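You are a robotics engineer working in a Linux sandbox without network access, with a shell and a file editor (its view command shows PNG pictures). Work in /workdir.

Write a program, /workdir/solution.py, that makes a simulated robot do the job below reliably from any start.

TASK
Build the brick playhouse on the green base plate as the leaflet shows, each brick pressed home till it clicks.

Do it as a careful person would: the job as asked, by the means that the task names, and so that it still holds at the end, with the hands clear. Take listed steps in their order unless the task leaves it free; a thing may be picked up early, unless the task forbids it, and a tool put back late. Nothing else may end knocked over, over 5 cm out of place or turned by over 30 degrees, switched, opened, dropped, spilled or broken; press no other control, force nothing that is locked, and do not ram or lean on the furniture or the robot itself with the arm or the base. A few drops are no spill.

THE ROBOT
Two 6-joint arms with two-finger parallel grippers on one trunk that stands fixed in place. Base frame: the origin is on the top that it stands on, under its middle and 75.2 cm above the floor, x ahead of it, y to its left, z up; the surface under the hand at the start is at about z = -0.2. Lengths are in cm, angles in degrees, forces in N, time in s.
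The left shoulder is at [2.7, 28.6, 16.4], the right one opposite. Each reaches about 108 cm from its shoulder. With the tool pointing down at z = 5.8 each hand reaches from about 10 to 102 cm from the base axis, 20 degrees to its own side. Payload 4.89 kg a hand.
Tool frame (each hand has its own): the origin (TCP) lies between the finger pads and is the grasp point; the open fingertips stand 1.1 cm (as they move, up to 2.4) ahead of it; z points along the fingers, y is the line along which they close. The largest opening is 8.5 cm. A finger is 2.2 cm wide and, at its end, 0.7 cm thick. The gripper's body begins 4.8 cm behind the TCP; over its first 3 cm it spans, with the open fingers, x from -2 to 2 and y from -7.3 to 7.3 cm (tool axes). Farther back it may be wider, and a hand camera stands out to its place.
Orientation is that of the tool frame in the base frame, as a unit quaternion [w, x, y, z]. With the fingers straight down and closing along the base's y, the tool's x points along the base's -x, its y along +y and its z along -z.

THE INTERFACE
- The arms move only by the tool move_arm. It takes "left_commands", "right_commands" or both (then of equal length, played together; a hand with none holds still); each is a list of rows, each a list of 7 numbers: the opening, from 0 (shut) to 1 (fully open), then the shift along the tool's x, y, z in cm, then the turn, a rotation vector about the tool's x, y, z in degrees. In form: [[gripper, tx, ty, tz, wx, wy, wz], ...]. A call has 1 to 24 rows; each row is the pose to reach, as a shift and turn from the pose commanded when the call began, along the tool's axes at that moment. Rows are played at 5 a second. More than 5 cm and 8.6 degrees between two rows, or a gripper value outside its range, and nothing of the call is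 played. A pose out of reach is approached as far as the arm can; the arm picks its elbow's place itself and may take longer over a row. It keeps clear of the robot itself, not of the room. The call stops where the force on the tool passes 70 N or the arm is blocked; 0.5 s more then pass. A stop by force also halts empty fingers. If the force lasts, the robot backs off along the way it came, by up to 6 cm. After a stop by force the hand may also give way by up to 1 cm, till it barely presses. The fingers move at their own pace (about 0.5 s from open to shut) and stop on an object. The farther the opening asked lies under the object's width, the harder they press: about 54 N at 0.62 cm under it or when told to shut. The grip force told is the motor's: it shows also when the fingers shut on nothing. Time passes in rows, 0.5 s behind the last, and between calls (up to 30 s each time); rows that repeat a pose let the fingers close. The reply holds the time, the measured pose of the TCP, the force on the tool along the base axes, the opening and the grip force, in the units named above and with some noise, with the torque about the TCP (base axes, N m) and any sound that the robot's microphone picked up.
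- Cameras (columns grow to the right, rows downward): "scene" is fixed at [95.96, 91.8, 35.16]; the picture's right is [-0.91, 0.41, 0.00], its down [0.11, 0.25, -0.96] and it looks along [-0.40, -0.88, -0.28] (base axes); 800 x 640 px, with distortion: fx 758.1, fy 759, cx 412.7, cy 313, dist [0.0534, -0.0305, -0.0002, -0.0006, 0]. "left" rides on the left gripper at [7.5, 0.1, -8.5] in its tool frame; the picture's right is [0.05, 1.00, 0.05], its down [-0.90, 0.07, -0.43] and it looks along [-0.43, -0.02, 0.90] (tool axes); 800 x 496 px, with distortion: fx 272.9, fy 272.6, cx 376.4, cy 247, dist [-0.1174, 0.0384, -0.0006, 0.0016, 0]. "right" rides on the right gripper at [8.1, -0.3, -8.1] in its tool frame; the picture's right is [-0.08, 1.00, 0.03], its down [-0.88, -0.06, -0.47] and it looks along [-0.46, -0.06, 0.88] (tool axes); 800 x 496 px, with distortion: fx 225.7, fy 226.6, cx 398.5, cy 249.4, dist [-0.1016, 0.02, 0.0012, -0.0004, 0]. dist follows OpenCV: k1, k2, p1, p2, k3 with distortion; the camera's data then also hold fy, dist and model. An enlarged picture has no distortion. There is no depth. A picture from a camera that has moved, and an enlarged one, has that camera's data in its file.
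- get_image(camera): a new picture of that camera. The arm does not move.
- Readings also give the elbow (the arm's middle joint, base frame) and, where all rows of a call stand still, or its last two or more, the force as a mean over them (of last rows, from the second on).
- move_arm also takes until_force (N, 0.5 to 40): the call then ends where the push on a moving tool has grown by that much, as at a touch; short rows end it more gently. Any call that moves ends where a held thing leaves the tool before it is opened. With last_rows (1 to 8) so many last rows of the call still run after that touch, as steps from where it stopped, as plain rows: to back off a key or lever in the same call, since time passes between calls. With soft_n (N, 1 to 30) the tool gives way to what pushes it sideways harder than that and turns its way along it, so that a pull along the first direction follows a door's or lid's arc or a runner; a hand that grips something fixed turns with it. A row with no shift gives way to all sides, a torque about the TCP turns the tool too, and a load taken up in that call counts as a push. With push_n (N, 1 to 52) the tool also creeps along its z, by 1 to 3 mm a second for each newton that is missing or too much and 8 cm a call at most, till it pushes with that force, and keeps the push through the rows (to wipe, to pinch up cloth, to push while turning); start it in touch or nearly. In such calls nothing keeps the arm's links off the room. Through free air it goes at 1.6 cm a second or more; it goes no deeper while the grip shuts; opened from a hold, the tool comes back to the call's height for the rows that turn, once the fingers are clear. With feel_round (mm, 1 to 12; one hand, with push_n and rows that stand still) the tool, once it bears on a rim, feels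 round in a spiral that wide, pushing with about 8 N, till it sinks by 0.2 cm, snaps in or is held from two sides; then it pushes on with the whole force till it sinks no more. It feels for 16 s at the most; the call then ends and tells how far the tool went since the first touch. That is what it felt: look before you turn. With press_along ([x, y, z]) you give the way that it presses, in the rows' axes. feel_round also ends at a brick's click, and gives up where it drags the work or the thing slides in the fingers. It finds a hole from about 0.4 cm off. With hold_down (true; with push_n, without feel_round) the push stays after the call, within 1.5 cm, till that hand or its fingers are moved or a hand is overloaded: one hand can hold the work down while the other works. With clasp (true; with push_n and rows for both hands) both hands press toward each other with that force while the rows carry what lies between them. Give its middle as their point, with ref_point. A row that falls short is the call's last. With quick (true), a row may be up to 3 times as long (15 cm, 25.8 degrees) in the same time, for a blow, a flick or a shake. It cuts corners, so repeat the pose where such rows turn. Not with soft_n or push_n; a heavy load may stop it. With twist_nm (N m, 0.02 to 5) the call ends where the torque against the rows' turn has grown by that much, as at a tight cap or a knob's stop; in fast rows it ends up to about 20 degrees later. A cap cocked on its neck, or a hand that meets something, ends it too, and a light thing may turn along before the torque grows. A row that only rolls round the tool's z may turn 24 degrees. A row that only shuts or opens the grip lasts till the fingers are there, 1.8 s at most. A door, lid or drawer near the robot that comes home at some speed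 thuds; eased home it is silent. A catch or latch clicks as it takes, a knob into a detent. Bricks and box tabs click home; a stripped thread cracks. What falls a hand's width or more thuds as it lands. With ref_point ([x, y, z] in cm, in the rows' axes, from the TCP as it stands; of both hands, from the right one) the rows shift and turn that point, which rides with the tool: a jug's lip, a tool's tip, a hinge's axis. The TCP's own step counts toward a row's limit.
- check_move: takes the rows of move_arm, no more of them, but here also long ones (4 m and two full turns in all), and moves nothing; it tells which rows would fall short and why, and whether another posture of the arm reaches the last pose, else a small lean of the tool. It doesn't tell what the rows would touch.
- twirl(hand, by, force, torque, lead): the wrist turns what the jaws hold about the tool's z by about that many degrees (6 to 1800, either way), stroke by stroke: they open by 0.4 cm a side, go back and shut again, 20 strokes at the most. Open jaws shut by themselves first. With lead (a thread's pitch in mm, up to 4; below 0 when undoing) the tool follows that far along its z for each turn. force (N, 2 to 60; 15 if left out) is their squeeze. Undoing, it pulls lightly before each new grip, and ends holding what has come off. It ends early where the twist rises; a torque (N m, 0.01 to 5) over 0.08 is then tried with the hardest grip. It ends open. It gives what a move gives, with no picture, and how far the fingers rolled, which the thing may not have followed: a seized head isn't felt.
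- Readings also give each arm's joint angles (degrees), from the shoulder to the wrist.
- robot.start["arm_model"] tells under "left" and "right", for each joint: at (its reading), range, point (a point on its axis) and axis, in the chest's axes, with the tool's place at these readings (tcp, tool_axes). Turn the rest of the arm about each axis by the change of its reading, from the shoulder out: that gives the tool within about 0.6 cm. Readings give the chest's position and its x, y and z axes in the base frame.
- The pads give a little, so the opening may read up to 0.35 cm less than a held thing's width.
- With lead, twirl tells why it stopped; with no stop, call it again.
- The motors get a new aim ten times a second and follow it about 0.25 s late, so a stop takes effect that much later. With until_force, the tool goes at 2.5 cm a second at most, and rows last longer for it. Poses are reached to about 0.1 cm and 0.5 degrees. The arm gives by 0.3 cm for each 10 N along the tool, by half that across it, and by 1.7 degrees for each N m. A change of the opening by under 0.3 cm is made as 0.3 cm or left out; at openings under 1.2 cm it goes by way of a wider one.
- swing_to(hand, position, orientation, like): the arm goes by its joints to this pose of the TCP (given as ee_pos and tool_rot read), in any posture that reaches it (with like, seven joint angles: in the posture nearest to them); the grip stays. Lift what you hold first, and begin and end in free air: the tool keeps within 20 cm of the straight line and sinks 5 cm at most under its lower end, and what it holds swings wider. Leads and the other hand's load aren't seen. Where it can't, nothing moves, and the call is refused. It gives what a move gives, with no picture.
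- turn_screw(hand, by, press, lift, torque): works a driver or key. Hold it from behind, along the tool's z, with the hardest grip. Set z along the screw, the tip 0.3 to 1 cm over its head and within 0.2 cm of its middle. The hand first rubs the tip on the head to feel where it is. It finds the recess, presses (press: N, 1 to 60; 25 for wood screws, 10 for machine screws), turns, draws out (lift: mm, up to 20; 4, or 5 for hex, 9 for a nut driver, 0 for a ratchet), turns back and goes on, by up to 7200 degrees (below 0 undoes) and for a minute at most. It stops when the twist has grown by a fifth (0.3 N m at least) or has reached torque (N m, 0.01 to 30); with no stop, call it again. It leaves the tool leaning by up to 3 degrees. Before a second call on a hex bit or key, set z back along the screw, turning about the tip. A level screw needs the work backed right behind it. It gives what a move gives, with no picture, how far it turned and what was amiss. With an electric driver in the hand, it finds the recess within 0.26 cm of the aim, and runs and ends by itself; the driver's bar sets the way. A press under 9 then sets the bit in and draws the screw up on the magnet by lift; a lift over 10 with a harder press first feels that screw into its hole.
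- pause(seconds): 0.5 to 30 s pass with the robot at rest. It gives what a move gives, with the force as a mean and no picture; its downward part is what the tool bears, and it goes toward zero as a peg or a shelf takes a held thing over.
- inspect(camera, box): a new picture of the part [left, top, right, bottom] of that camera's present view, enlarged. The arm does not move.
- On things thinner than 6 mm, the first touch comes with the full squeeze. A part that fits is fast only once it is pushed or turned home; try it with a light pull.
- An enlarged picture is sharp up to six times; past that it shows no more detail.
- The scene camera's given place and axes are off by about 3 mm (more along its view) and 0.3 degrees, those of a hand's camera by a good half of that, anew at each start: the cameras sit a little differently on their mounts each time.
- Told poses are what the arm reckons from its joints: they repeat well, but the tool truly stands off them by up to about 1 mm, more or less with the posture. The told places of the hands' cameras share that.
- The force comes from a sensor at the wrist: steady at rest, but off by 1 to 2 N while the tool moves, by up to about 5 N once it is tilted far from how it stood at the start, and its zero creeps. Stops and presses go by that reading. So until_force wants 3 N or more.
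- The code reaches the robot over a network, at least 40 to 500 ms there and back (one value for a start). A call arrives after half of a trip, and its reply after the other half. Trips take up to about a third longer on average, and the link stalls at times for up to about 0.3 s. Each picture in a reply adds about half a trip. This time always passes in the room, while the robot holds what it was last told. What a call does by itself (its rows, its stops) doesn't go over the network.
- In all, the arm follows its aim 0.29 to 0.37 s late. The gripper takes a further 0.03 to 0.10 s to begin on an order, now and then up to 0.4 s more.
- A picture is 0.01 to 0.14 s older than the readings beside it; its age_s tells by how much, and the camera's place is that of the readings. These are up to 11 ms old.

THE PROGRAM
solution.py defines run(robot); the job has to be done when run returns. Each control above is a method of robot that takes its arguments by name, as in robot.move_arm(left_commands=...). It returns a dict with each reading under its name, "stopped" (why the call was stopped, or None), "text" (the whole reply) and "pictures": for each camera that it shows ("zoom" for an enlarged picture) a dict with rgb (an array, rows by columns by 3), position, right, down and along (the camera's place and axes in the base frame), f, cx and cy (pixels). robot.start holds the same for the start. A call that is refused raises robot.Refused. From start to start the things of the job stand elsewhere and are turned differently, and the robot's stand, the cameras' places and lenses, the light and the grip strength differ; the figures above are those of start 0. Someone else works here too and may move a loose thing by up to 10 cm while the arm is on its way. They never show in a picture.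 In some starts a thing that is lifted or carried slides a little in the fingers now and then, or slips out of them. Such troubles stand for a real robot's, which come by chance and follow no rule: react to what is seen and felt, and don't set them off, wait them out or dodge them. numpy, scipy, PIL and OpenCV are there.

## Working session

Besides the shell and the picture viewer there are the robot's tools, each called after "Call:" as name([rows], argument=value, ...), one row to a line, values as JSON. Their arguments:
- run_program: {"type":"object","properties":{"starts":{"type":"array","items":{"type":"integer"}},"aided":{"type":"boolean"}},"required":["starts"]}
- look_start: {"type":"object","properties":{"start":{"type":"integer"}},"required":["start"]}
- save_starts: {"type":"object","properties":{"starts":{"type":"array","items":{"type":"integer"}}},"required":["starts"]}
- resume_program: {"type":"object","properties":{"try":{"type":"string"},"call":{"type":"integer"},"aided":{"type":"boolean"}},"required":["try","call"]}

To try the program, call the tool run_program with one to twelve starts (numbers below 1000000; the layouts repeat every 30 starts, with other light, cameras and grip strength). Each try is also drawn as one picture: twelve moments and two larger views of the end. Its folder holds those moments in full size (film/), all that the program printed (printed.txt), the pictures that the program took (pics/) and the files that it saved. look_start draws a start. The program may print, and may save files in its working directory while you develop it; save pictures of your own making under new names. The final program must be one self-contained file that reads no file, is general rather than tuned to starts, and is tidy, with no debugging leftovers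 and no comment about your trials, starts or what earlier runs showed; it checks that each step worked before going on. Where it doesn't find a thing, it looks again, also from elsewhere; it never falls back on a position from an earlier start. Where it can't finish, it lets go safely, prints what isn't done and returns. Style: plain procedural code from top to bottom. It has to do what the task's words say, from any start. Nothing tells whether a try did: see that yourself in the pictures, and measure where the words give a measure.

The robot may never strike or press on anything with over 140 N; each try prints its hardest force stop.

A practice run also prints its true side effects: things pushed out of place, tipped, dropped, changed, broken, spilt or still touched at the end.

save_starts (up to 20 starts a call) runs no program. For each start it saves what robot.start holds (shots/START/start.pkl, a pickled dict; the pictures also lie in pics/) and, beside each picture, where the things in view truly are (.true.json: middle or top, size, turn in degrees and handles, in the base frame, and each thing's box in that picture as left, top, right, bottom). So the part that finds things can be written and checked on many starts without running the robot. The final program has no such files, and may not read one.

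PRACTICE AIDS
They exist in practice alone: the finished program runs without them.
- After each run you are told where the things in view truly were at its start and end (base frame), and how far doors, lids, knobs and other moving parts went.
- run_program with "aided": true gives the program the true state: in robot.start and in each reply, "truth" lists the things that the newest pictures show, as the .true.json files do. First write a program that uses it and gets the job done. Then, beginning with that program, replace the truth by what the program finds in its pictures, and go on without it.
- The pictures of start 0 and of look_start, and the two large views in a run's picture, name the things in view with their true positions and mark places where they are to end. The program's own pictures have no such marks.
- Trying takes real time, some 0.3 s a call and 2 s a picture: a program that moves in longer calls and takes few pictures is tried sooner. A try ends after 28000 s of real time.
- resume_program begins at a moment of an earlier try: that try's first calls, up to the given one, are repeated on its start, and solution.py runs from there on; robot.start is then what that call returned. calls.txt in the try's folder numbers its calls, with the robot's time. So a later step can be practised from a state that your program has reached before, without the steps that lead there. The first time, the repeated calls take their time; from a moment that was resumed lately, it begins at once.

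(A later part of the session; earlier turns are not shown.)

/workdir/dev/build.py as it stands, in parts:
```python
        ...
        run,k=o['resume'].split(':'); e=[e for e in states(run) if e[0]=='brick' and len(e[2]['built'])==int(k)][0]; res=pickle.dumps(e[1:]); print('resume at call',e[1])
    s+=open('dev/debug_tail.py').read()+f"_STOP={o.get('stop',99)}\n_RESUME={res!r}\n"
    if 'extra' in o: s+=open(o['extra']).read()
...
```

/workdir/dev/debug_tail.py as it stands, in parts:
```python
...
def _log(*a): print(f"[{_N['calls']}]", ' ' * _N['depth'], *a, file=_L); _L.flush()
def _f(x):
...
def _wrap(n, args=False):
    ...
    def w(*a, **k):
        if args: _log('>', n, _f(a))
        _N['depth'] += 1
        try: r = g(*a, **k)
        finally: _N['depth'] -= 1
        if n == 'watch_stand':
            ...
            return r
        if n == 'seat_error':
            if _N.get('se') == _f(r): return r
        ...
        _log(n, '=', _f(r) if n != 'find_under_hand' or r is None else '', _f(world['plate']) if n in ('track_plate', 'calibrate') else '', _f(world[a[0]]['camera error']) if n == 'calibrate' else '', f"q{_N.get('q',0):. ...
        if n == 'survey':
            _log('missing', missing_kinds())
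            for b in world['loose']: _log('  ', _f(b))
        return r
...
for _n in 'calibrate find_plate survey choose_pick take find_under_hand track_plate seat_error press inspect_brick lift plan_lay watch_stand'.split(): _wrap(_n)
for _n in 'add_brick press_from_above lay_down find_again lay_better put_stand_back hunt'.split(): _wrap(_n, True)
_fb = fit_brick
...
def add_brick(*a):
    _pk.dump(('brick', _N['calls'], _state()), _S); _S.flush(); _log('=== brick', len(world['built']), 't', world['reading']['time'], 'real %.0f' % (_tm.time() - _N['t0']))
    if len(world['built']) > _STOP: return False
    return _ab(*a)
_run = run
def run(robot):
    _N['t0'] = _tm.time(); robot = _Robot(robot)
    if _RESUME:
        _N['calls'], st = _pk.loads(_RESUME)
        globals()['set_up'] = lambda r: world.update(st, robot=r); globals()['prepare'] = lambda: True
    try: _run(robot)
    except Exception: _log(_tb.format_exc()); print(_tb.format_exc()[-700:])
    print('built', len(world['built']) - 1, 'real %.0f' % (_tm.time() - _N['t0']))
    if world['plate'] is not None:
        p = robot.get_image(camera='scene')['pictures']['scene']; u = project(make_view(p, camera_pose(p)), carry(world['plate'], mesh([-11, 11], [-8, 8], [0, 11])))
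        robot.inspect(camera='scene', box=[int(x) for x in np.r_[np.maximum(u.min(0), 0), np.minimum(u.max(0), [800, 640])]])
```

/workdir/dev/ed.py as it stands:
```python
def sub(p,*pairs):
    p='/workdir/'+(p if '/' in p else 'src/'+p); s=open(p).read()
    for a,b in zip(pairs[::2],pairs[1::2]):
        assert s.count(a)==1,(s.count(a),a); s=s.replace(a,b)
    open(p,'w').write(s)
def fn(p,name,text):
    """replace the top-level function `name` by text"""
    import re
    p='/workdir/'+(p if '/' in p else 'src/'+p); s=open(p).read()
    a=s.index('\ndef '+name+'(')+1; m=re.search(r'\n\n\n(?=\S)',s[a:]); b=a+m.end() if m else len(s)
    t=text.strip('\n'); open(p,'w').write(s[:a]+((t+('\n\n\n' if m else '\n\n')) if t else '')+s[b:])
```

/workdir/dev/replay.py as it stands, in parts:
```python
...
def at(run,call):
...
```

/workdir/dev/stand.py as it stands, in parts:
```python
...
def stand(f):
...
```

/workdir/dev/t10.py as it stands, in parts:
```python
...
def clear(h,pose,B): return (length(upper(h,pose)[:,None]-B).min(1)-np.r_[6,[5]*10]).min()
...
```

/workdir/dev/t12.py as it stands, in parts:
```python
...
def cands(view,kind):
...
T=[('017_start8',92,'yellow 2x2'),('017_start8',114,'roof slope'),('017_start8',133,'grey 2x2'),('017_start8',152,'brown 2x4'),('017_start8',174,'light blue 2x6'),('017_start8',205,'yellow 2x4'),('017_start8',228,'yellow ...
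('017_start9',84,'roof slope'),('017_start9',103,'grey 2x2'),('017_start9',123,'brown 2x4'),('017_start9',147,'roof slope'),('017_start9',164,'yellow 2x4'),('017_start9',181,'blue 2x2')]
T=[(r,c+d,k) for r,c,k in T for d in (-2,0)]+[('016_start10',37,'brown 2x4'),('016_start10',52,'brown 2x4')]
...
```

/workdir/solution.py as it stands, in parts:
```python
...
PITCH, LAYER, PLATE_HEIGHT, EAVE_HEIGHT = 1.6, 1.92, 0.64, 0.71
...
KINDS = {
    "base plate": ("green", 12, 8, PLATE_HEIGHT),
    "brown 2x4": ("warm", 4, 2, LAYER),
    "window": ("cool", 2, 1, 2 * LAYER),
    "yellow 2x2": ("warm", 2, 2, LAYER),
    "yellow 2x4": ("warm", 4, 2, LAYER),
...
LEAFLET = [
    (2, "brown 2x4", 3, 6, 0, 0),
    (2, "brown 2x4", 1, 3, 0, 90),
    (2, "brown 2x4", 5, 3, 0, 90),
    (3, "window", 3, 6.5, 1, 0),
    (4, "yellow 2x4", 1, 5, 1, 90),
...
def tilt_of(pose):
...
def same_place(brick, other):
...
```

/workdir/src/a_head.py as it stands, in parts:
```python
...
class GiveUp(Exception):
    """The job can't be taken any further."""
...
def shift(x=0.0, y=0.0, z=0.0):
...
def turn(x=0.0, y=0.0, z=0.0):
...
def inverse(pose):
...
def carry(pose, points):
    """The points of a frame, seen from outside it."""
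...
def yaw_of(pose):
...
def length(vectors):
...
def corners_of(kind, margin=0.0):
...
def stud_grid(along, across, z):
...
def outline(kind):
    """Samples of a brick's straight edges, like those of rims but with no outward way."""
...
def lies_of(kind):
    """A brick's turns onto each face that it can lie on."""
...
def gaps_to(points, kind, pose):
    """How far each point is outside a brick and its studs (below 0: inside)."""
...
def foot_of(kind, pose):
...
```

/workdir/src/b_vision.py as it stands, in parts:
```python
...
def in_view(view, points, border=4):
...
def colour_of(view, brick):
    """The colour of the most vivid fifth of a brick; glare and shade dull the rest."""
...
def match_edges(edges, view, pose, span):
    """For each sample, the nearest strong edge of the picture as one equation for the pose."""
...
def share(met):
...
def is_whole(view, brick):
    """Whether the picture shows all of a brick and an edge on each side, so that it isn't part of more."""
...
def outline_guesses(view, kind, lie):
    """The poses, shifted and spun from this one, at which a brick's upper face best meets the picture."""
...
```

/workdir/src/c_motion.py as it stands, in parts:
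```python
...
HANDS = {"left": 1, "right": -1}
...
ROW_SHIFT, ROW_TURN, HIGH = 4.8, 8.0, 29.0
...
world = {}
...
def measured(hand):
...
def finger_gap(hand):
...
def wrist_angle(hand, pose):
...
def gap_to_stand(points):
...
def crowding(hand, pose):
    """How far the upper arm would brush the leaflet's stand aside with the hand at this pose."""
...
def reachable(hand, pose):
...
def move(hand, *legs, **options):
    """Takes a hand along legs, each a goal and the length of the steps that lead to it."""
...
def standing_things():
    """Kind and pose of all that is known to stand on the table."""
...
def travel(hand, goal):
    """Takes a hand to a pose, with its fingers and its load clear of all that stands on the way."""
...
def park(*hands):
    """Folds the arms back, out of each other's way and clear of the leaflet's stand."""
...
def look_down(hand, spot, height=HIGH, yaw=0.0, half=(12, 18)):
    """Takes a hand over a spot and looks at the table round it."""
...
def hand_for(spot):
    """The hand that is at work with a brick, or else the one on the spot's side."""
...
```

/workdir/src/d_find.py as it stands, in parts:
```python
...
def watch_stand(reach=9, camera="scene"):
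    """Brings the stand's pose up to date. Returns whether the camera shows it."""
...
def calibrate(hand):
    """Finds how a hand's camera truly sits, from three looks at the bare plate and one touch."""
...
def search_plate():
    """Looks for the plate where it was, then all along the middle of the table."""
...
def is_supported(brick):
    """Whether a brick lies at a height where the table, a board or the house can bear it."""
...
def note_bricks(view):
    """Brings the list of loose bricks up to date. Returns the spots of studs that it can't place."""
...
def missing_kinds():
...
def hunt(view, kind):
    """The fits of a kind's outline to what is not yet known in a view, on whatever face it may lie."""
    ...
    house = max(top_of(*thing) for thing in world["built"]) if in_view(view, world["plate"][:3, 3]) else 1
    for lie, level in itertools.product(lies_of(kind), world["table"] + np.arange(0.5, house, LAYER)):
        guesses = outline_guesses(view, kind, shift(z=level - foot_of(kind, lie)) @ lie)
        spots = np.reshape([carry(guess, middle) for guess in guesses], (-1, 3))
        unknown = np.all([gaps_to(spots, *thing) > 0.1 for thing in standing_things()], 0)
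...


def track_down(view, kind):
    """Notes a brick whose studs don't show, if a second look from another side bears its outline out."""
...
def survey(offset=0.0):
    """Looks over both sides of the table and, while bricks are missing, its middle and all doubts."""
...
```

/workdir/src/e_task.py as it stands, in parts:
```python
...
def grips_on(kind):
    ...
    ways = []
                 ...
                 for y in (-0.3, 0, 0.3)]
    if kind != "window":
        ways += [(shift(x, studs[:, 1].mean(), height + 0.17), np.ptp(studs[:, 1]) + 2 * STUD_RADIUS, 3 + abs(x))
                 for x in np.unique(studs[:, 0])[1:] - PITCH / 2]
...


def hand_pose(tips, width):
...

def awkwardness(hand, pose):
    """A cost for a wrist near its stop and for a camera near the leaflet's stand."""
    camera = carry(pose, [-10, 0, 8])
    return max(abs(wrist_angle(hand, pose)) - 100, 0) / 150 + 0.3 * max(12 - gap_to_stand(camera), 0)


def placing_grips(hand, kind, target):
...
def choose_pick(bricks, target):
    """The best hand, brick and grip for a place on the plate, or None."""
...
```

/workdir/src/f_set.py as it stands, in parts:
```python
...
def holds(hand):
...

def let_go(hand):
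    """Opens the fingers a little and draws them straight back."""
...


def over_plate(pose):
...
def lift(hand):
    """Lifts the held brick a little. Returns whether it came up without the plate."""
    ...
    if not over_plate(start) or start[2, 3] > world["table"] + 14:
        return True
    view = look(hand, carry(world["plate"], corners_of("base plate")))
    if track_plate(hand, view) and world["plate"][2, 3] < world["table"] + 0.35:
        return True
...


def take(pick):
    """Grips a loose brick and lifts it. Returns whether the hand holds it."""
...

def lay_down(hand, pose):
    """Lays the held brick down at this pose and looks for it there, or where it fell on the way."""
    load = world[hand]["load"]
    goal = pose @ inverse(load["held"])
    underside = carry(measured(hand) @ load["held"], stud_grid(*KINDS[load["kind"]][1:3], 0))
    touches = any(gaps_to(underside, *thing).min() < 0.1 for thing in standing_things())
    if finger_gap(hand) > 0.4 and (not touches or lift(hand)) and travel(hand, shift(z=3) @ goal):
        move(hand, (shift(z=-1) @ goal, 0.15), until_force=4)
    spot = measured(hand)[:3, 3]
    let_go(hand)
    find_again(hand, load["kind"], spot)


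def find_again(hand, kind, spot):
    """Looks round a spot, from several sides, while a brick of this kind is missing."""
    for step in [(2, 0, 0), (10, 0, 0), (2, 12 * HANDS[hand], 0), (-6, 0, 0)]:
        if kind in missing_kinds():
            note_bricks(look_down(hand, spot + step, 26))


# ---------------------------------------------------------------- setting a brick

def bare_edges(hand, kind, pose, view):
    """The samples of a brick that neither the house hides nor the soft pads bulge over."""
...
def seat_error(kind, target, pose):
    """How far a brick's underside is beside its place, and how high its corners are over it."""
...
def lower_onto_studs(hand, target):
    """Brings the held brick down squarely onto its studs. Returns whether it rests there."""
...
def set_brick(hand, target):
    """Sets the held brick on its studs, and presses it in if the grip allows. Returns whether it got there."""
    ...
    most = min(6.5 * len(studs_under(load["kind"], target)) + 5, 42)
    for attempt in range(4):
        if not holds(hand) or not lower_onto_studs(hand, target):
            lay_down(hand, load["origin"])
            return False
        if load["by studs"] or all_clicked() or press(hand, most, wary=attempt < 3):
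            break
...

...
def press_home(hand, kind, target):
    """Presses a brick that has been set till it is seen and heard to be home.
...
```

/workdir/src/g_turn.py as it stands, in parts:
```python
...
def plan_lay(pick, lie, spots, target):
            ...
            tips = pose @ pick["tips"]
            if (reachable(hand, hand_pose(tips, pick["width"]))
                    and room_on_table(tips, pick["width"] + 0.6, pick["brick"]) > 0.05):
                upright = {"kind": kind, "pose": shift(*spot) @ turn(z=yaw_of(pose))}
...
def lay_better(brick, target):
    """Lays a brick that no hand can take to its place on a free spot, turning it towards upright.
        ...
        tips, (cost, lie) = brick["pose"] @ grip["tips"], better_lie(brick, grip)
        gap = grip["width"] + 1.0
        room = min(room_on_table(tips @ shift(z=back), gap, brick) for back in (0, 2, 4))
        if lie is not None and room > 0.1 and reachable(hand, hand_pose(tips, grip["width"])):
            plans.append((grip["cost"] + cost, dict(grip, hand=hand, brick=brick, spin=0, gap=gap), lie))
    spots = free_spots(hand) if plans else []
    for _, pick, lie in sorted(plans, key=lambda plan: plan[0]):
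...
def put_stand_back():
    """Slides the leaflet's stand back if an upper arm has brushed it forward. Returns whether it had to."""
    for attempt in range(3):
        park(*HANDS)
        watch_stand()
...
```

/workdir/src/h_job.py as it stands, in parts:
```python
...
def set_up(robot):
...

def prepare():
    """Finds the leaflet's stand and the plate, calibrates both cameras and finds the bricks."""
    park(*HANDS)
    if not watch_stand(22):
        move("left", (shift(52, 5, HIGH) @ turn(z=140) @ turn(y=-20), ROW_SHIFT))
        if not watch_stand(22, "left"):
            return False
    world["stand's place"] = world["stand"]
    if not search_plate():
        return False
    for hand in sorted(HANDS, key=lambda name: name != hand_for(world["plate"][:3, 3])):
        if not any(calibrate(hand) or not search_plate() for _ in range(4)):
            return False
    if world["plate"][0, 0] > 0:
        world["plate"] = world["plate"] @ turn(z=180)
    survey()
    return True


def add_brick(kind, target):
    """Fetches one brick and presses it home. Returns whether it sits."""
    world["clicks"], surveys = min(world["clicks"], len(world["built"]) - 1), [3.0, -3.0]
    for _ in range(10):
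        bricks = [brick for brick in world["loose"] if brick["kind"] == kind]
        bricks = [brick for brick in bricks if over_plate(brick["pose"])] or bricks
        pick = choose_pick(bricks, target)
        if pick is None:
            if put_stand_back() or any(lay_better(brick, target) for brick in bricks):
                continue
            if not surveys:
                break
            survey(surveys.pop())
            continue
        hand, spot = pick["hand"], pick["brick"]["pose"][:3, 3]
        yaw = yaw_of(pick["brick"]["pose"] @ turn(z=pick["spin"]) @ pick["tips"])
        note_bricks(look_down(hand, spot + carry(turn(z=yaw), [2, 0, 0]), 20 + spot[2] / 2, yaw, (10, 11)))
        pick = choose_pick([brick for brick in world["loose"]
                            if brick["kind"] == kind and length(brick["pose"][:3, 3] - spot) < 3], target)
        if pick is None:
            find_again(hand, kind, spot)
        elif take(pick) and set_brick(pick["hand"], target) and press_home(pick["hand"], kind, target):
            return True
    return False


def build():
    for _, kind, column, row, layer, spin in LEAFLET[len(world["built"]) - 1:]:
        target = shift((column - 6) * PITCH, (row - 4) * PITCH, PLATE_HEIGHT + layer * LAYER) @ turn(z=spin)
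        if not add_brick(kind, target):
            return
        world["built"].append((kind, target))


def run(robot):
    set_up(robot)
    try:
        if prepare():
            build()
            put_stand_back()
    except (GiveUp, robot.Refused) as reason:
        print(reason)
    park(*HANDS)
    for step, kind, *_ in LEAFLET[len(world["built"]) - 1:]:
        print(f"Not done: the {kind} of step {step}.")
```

```bash
cd /workdir && cat > /tmp/e.py <<'E'
exec(open('/workdir/dev/ed.py').read())
fn('e_task.py','awkwardness','''
def awkwardness(hand, pose):
    """A cost for a wrist near its stop and for a camera or an upper arm near the leaflet's stand."""
    camera = max(12 - gap_to_stand(carry(pose, [-10, 0, 8])), 0)
    return max(abs(wrist_angle(hand, pose)) - 100, 0) / 150 + 0.3 * (camera + crowding(hand, pose))
''')
sub('e_task.py','''    if kind != "window":
        ways += [(shift(x, studs''','''    if kind == "window":
        ways += [(shift(z=0.8) @ tips, width, cost + 1.5) for tips, width, cost in ways]
    else:
        ways += [(shift(x, studs''')
fn('f_set.py','lay_down','''
def lay_down(hand, pose):
    """Lays the held brick down at this pose, or else where it came from, and looks where it lies."""
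    load = world[hand]["load"]
    underside = carry(measured(hand) @ load["held"], stud_grid(*KINDS[load["kind"]][1:3], 0))
    touches = any(gaps_to(underside, *thing).min() < 0.1 for thing in standing_things())
    if not is_empty(hand) and (not touches or lift(hand)):
        for goal in (pose @ inverse(load["held"]), load["origin"] @ inverse(load["held"])):
            if not is_empty(hand) and travel(hand, shift(z=3) @ goal):
                move(hand, (shift(z=-1.3) @ goal, 0.15), until_force=4)
                break
    spot = measured(hand)[:3, 3]
    let_go(hand)
    find_again(hand, load["kind"], spot)
''')
fn('f_set.py','find_again','''
def find_again(hand, kind, spot):
    """Looks round a spot, from several sides, while a brick of this kind is missing."""
    for step in [(2, 0, 0), (10, 0, 0), (2, 12 * HANDS[hand], 0), (-6, 0, 0)]:
        if kind in missing_kinds() and reachable(hand, shift(*(spot + step)[:2], HIGH)):
            view = look_down(hand, spot + step, 26)
            note_bricks(view)
            if kind in missing_kinds():
                track_down(view, kind)
''')
sub('f_set.py','''def let_go(hand):''','''def is_empty(hand):
    return finger_gap(hand) < 0.4


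def let_go(hand):''',
'''        if not holds(hand) or not lower_onto_studs(hand, target):
            lay_down''','''        if not holds(hand) or not lower_onto_studs(hand, target):
            if is_empty(hand) and seat_error(load["kind"], target, measured(hand) @ load["held"])[0] < 1:
                break
            lay_down''')
sub('g_turn.py','''            if (reachable(hand, hand_pose(tips, pick["width"]))
                    and room''','''            goal = hand_pose(tips, pick["width"])
            if (reachable(hand, goal) and crowding(hand, goal) < 0.5
                    and room''',
'''        if lie is not None and room > 0.1 and reachable(hand, hand_pose(tips, grip["width"])):
            plans.append((grip["cost"] + cost, dict(grip, hand=hand, brick=brick, spin=0, gap=gap), lie))
''','''        if lie is not None and room > 0.1 and reachable(hand, pose) and crowding(hand, pose) < 3:
            cost += grip["cost"] + awkwardness(hand, pose)
            plans.append((cost, dict(grip, hand=hand, brick=brick, spin=0, gap=gap), lie))
''',
'''        gap = grip["width"] + 1.0
''','''        gap, pose = grip["width"] + 1.0, hand_pose(tips, grip["width"])
''',
'''brushed it forward. Returns whether it had to."""''','''brushed it forward. Returns whether it did."""''',
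'''    for attempt in range(3):
        park''','''    for attempt in range(4):
        park''',
'''                break
    return True
''','''                break
    return False
''')
fn('h_job.py','add_brick','''
def add_brick(kind, target):
    """Fetches one brick and presses it home. Returns whether it sits."""
    world["clicks"], surveys = min(world["clicks"], len(world["built"]) - 1), [3.0, -3.0]
    for _ in range(12):
        if kind in missing_kinds() and len(surveys) > 1:
            survey(surveys.pop())
        bricks = [brick for brick in world["loose"] if brick["kind"] == kind]
        bricks = [brick for brick in bricks if over_plate(brick["pose"])] or bricks
        pick = choose_pick(bricks, target)
        if pick is None:
            if put_stand_back() or any(lay_better(brick, target) for brick in bricks):
                continue
            if not surveys:
                break
            survey(surveys.pop())
            continue
        hand, spot = pick["hand"], pick["brick"]["pose"][:3, 3]
        yaw = yaw_of(pick["brick"]["pose"] @ turn(z=pick["spin"]) @ pick["tips"])
        note_bricks(look_down(hand, spot + carry(turn(z=yaw), [2, 0, 0]), 20 + spot[2] / 2, yaw, (10, 11)))
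        watch_stand()
        pick = choose_pick([brick for brick in world["loose"]
                            if brick["kind"] == kind and length(brick["pose"][:3, 3] - spot) < 3], target)
        if pick is None:
            find_again(hand, kind, spot)
        elif take(pick) and set_brick(pick["hand"], target) and press_home(pick["hand"], kind, target):
            return True
    return False
''')
fn('h_job.py','prepare','''
def prepare():
    """Finds the leaflet's stand and the plate, calibrates both cameras and finds the bricks."""
    park(*HANDS)
    if not watch_stand(22):
        move("left", (shift(52, 5, HIGH) @ turn(z=140) @ turn(y=-20), ROW_SHIFT))
        if not watch_stand(22, "left"):
            raise GiveUp("The leaflet is nowhere to be seen.")
    world["stand's place"] = world["stand"]
    if not search_plate():
        raise GiveUp("The base plate is nowhere to be seen.")
    for hand in sorted(HANDS, key=lambda name: name != hand_for(world["plate"][:3, 3])):
        if not (calibrate(hand) or any(search_plate() and calibrate(hand) for _ in range(3))):
            raise GiveUp(f"The {hand} camera can't be calibrated on the plate.")
    if world["plate"][0, 0] > 0:
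        world["plate"] = world["plate"] @ turn(z=180)
    survey()
''')
fn('h_job.py','build','''
def build():
    for _, kind, column, row, layer, spin in LEAFLET[len(world["built"]) - 1:]:
        target = shift((column - 6) * PITCH, (row - 4) * PITCH, PLATE_HEIGHT + layer * LAYER) @ turn(z=spin)
        if not add_brick(kind, target):
            raise GiveUp(f"No {kind} could be found, fetched and set.")
        world["built"].append((kind, target))
    if world["clicks"] < len(LEAFLET):
        print("All bricks look pressed home, but not each of them was heard to click.")


def tidy_up():
    """Leaves the hands empty and clear of the work, and the leaflet where it stood."""
    for hand in HANDS:
        if world[hand]["load"] is not None:
            lay_down(hand, world[hand]["load"]["origin"])
    if "stand's place" in world:
        put_stand_back()
    park(*HANDS)
''')
fn('h_job.py','run','''
def run(robot):
    set_up(robot)
    try:
        prepare()
        build()
    except (GiveUp, robot.Refused) as reason:
        print(reason)
    for step, kind, *_ in LEAFLET[len(world["built"]) - 1:]:
        print(f"Not done: the {kind} of step {step}.")
    tidy_up()
''')
sub('dev/debug_tail.py',"put_stand_back hunt'","put_stand_back track_down'","""        if n == 'survey':
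            _log('missing', missing_kinds())
            for b in world['loose']: _log('  ', _f(b))""","""        if n == 'track_down':
            for b in world['loose']:
                if b['kind'] == a[1]: _log('  loose', _f(b))
        if n == 'survey':
            _log('missing', missing_kinds())
            for b in world['loose']: _log('  seen', _f(b))""")
E
python3 /tmp/e.py; tail -c 300 src/h_job.py; cat dev/sum.py dev/ends.py | head -50
```

```text
ck()
    park(*HANDS)


def run(robot):
    set_up(robot)
    try:
        prepare()
        build()
    except (GiveUp, robot.Refused) as reason:
        print(reason)
    for step, kind, *_ in LEAFLET[len(world["built"]) - 1:]:
        print(f"Not done: the {kind} of step {step}.")
    tidy_up()

"""sum.py RUN: one line per brick with the odd events"""
import sys,glob,re
for f in sorted(glob.glob(f'/workdir/runs/{sys.argv[1]}*/log.txt'),key=lambda s:int(re.search(r'start(\d+)',s)[1])):
    t=open(f).read(); parts=re.split(r'(?=\[\d+\] +=== brick)',t); out=[]
    for p in parts:
        m=re.match(r'\[(\d+)\] +=== brick (\d+)',p); ev=[]
        n=len(re.findall(r'move . 5 .*gap (?!0\.0)',p))
        for pat,name in (('heard:[^\n]*pop','POP'),('heard:[^\n]*thud','THUD'),('left the tool','SLIP'),('> press_from_above','top'),('press = False','noclick'),('take = False','TAKEFAIL'),('> lay_down','LAY'),('> find_again','find'),('track_plate = False','NOPLATE'),('survey =','survey'),('calibrate = False','CALFAIL'),('find_under_hand = None','NOBRICK'),('Traceback','CRASH'),('> lay_better','RELAY'),('put_stand_back = True','STAND'),('watch_stand False','nostand'),('leant','LEANT'),('> hunt','hunt'),('add_brick = False','FAILED'),('blocked','BLOCKED'),('short','SHORT')):
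            c=len(re.findall(pat,p))
            if c and not (name=='survey' and not m and c==1): ev.append(name+(f'x{c}' if c>1 else ''))
        if n>3: ev.append(f'low{n}')
        if ev: out.append((f'b{m[2]}@{m[1]}' if m else 'prep')+':'+','.join(ev))
    F=max([float(x) for x in re.findall(r'F \[[^,]*,[^,]*, ([-\d.]+)\]',t)]+[0])
    print(f.split('/')[-2],'ok',t.count('add_brick = True'),'clicks',len(re.findall('heard:[^\n]*click',t)),'Fmax',F,' '.join(out))
import sys,glob,os,cv2,re; sys.path.insert(0,'dev')
from montage import montage
ims=[]
for d in sorted(glob.glob(f'runs/{sys.argv[1]}_*'),key=lambda s:int(s.split('start')[1])):
    p=sorted(glob.glob(d+'/pics/*zoom.png'),key=lambda s:int(os.path.basename(s).split('_')[0]))[-1]
    i=cv2.resize(cv2.imread(p),(450,320),interpolation=cv2.INTER_AREA); cv2.putText(i,d[5:],(5,20),0,0.6,(0,0,255),2); ims.append(i)
cv2.imwrite('dev/m1.png',montage(ims,3))
```

```bash
cd /workdir && sed -i "s/('> hunt','hunt')/('> track_down','hunt')/; s/,('watch_stand False','nostand')//" dev/sum.py && grep -c "def tidy_up" src/h_job.py && grep -c "def crowding" src/c_motion.py && python3 dev/build.py && python3 -m pyflakes solution.py 2>/dev/null | head; cat > dev/t16.py <<'E'
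exec(open('dev/replay.py').read())
from t12 import T
for (run,c,kind),(_,c2,_) in zip(T[::2],T[1::2]):
    R=[]
    for cc in (c,c2):
        h,v=at(run,cc); world['loose']=[b for b in world['loose'] if b['quality']>0.5 and tilt_of(b['pose'])<35 and not (run=='016_start10' and b['pose'][0,3]>72)]
        R.append(hunt(v,kind))
    P=sorted([(a['quality']+b['quality'],b) for a in R[0] for b in R[1] if same_place(a,b)],key=lambda p:-p[0]); U=[]
    for q,b in P:
        if not any(same_place(b,u) for _,u in U): U.append((q,b))
    print(run[-2:],c,kind,len(R[0]),len(R[1]),*[f"| {q:.2f} {b['pose'][:3,3].round(1)} z{b['pose'][:3,2].round(1)} v{b['vivid']:.0f}" for q,b in U[:2]])
E
python3 dev/t16.py
```

```text
1
1
t8 90 yellow 2x2 2 4 | 1.78 [44.8 19.   0.7] z[-0.5 -0.9  0. ] v149
t8 112 roof slope 2 0
t8 131 grey 2x2 4 3 | 1.83 [ 57.2 -15.9   1.3] z[ 1.  0. -0.] v22 | 1.72 [ 59.2 -15.9   1.2] z[-1.  0. -0.] v21
t8 150 brown 2x4 2 2 | 1.79 [ 63.3 -44.8   0.8] z[0.5 0.9 0. ] v54
t8 172 light blue 2x6 2 2 | 1.86 [45.2  6.8  3.9] z[-0.5 -0.9  0. ] v115 | 1.57 [44.   5.3  3.9] z[ 0.5  0.9 -0. ] v116
t8 203 yellow 2x4 4 4 | 1.84 [59.7 41.9  1.2] z[ 0.  1. -0.] v127 | 1.81 [60.  47.5 -0.2] z[ 0. -0.  1.] v128
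t8 226 yellow 2x6 4 0
t9 82 roof slope 1 1 | 1.92 [60.  44.9  2.3] z[-1. -0. -0.] v6
t9 101 grey 2x2 4 4 | 1.76 [63.   0.9  1.4] z[ 0.9  0.5 -0. ] v7 | 1.67 [64.7  2.   1.2] z[-0.9 -0.5 -0. ] v7
t9 121 brown 2x4 2 3 | 1.99 [57.5 -0.4  2. ] z[-0.  0. -1.] v35
t9 145 roof slope 0 2
t9 162 yellow 2x4 2 3
t9 179 blue 2x2 2 2 | 1.97 [61.7 38.8  1.9] z[ 0. -0. -1.] v101
10 37 brown 2x4 2 3 | 1.69 [ 74.  -42.6   0.1] z[ 0.1 -0.1  1. ] v28
```

```bash
cd /workdir && cat > dev/t17.py <<'E'
exec(open('dev/t12.py').read().split("if __name__")[0])
for run,c,kind in (('017_start8',114,'roof slope'),('017_start8',228,'yellow 2x6'),('017_start9',164,'yellow 2x4')):
    h,v=at(run,c); world['loose']=[b for b in world['loose'] if b['quality']>0.5 and tilt_of(b['pose'])<35]
    b=cands(v,kind)[0]; e=outline(kind)
    print(c,b['quality'],is_supported(b),[(round(share(m[2]),2),len(m[2])) for m in [match_edges(e[(e[:,2:4]@s).max(1)>.9],v,b['pose'],.1) for s in np.r_[np.eye(3),-np.eye(3)]]],in_view(v,carry(b['pose'],corners_of(kind,.6))).all())
E
python3 dev/t17.py
```

```text
114 0.9264705882352942 True [(1.0, 56), (1.0, 8), (1.0, 23), (0.0, 0), (1.0, 2), (1.0, 23)] True
228 0.8037098930481283 True [(0.7, 23), (0.93, 110), (1.0, 47), (0.91, 23), (1.0, 47), (0.99, 124)] True
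164 0.9891304347826086 True [(1.0, 15), (1.0, 31), (0.0, 0), (1.0, 15), (1.0, 31), (1.0, 92)] False
```

```bash
cd /workdir && cat > dev/t17.py <<'E'
exec(open('dev/replay.py').read())
_fb=fit_brick; L=[]
def fit_brick(*a):
    b=_fb(*a); L.append((b,a[2][0])); return b
for run,c,kind in (('017_start8',114,'roof slope'),('017_start8',228,'yellow 2x6')):
    h,v=at(run,c); world['loose']=[b for b in world['loose'] if b['quality']>0.5 and tilt_of(b['pose'])<35]; L.clear()
    hunt(v,kind)
    for b,g in sorted(L,key=lambda x:-x[0]['quality'])[:3]: print(c,b['quality'],b['pose'][:3,3],g[:3,3],tilt_of(b['pose']),is_supported(b),is_whole(v,b),colour_of(v,b),foot_of(kind,b['pose'])-world['table'])
    print([(b['kind'],b['pose'][:3,3]) for b in world['loose'] if length(b['pose'][:3,3]-[58,-42 if c==114 else 42,0])<8])
E
python3 dev/t17.py
```

```text
114 0.7875 [ 54.32 -42.11   2.09] [ 54.29 -42.     1.92] 88.43918013917586 True False [214.  26.   2.] 0.6139154407071166
114 0.6756756756756757 [ 52.68 -45.75   2.03] [ 52.67 -45.81   1.92] 90.87435083054032 True True [221.  59.  62.] 0.5744160653016062
114 0.6375 [ 53.69 -47.51   1.68] [ 53.63 -47.47   1.92] 91.95696134128332 True True [220.  56.  59.] 0.1074542646331047
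[]
228 0.76 [70.17 40.45  3.12] [71.11 41.01  1.12] 85.48726616443662 False False [181. 164. 113.] 2.4201569641925946
228 0.7399103139013453 [70.32 38.32  3.18] [71.31 38.61  1.12] 85.3638756186004 False False [177. 159. 110.] 2.4835375641090214
228 0.6829268292682927 [70.21 39.77  3.16] [71.19 40.15  1.12] 85.39338300003212 False False [180. 162. 112.] 2.3728207551264475
[('yellow 2x4', array([60.01, 47.48, -0.22]))]
```

```bash
cd /workdir && cat > /tmp/e.py <<'E'
exec(open('/workdir/dev/ed.py').read())
sub('d_find.py','''    for lie, level in itertools.product(lies_of(kind), world["table"] + np.arange(0.5, house, LAYER)):
        guesses = outline_guesses(view, kind, shift(z=level - foot_of(kind, lie)) @ lie)
''','''    for lie, level in itertools.product(lies_of(kind), [0, *np.arange(0.85, house, LAYER)]):
        guesses = outline_guesses(view, kind, shift(z=world["table"] + level - foot_of(kind, lie)) @ lie)
''')
E
python3 /tmp/e.py; python3 dev/t16.py | cut -c1-150; python3 dev/build.py
```

```text
t8 90 yellow 2x2 4 4 | 1.91 [44.8 19.   0.7] z[-0.5 -0.9  0. ] v149
t8 112 roof slope 4 1 | 1.94 [ 54.3 -42.    1.5] z[ 1.  0. -0.] v24
t8 131 grey 2x2 8 8 | 1.82 [ 57.2 -15.9   1.2] z[ 1.  0. -0.] v22 | 1.72 [ 59.2 -15.9   1.2] z[-1.  0. -0.] v21
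t8 150 brown 2x4 7 3 | 1.80 [ 63.3 -44.8   0.8] z[0.5 0.9 0. ] v55
t8 172 light blue 2x6 4 4 | 1.86 [45.1  6.9  3.7] z[-0.5 -0.9 -0. ] v115 | 1.53 [44.  5.  4.] z[ 0.5  0.9 -0. ] v115
t8 203 yellow 2x4 7 8 | 1.83 [59.7 41.9  1.2] z[ 0.  1. -0.] v127 | 1.81 [60.  47.5 -0.2] z[ 0. -0.  1.] v128
t8 226 yellow 2x6 2 4
t9 82 roof slope 2 2 | 1.87 [60.  45.   2.2] z[-1. -0. -0.] v6
t9 101 grey 2x2 5 7 | 1.81 [63.   0.9  1.5] z[ 0.9  0.5 -0. ] v7 | 1.63 [64.7  2.   1.2] z[-0.9 -0.5  0. ] v7
t9 121 brown 2x4 4 6 | 1.99 [57.5 -0.4  2. ] z[-0.  0. -1.] v35
t9 145 roof slope 0 3
t9 162 yellow 2x4 4 4
t9 179 blue 2x2 5 4 | 1.97 [61.7 38.8  1.9] z[ 0. -0. -1.] v101
10 37 brown 2x4 4 5 | 1.70 [ 74.  -42.6   0.1] z[ 0.1 -0.1  1. ] v28
```

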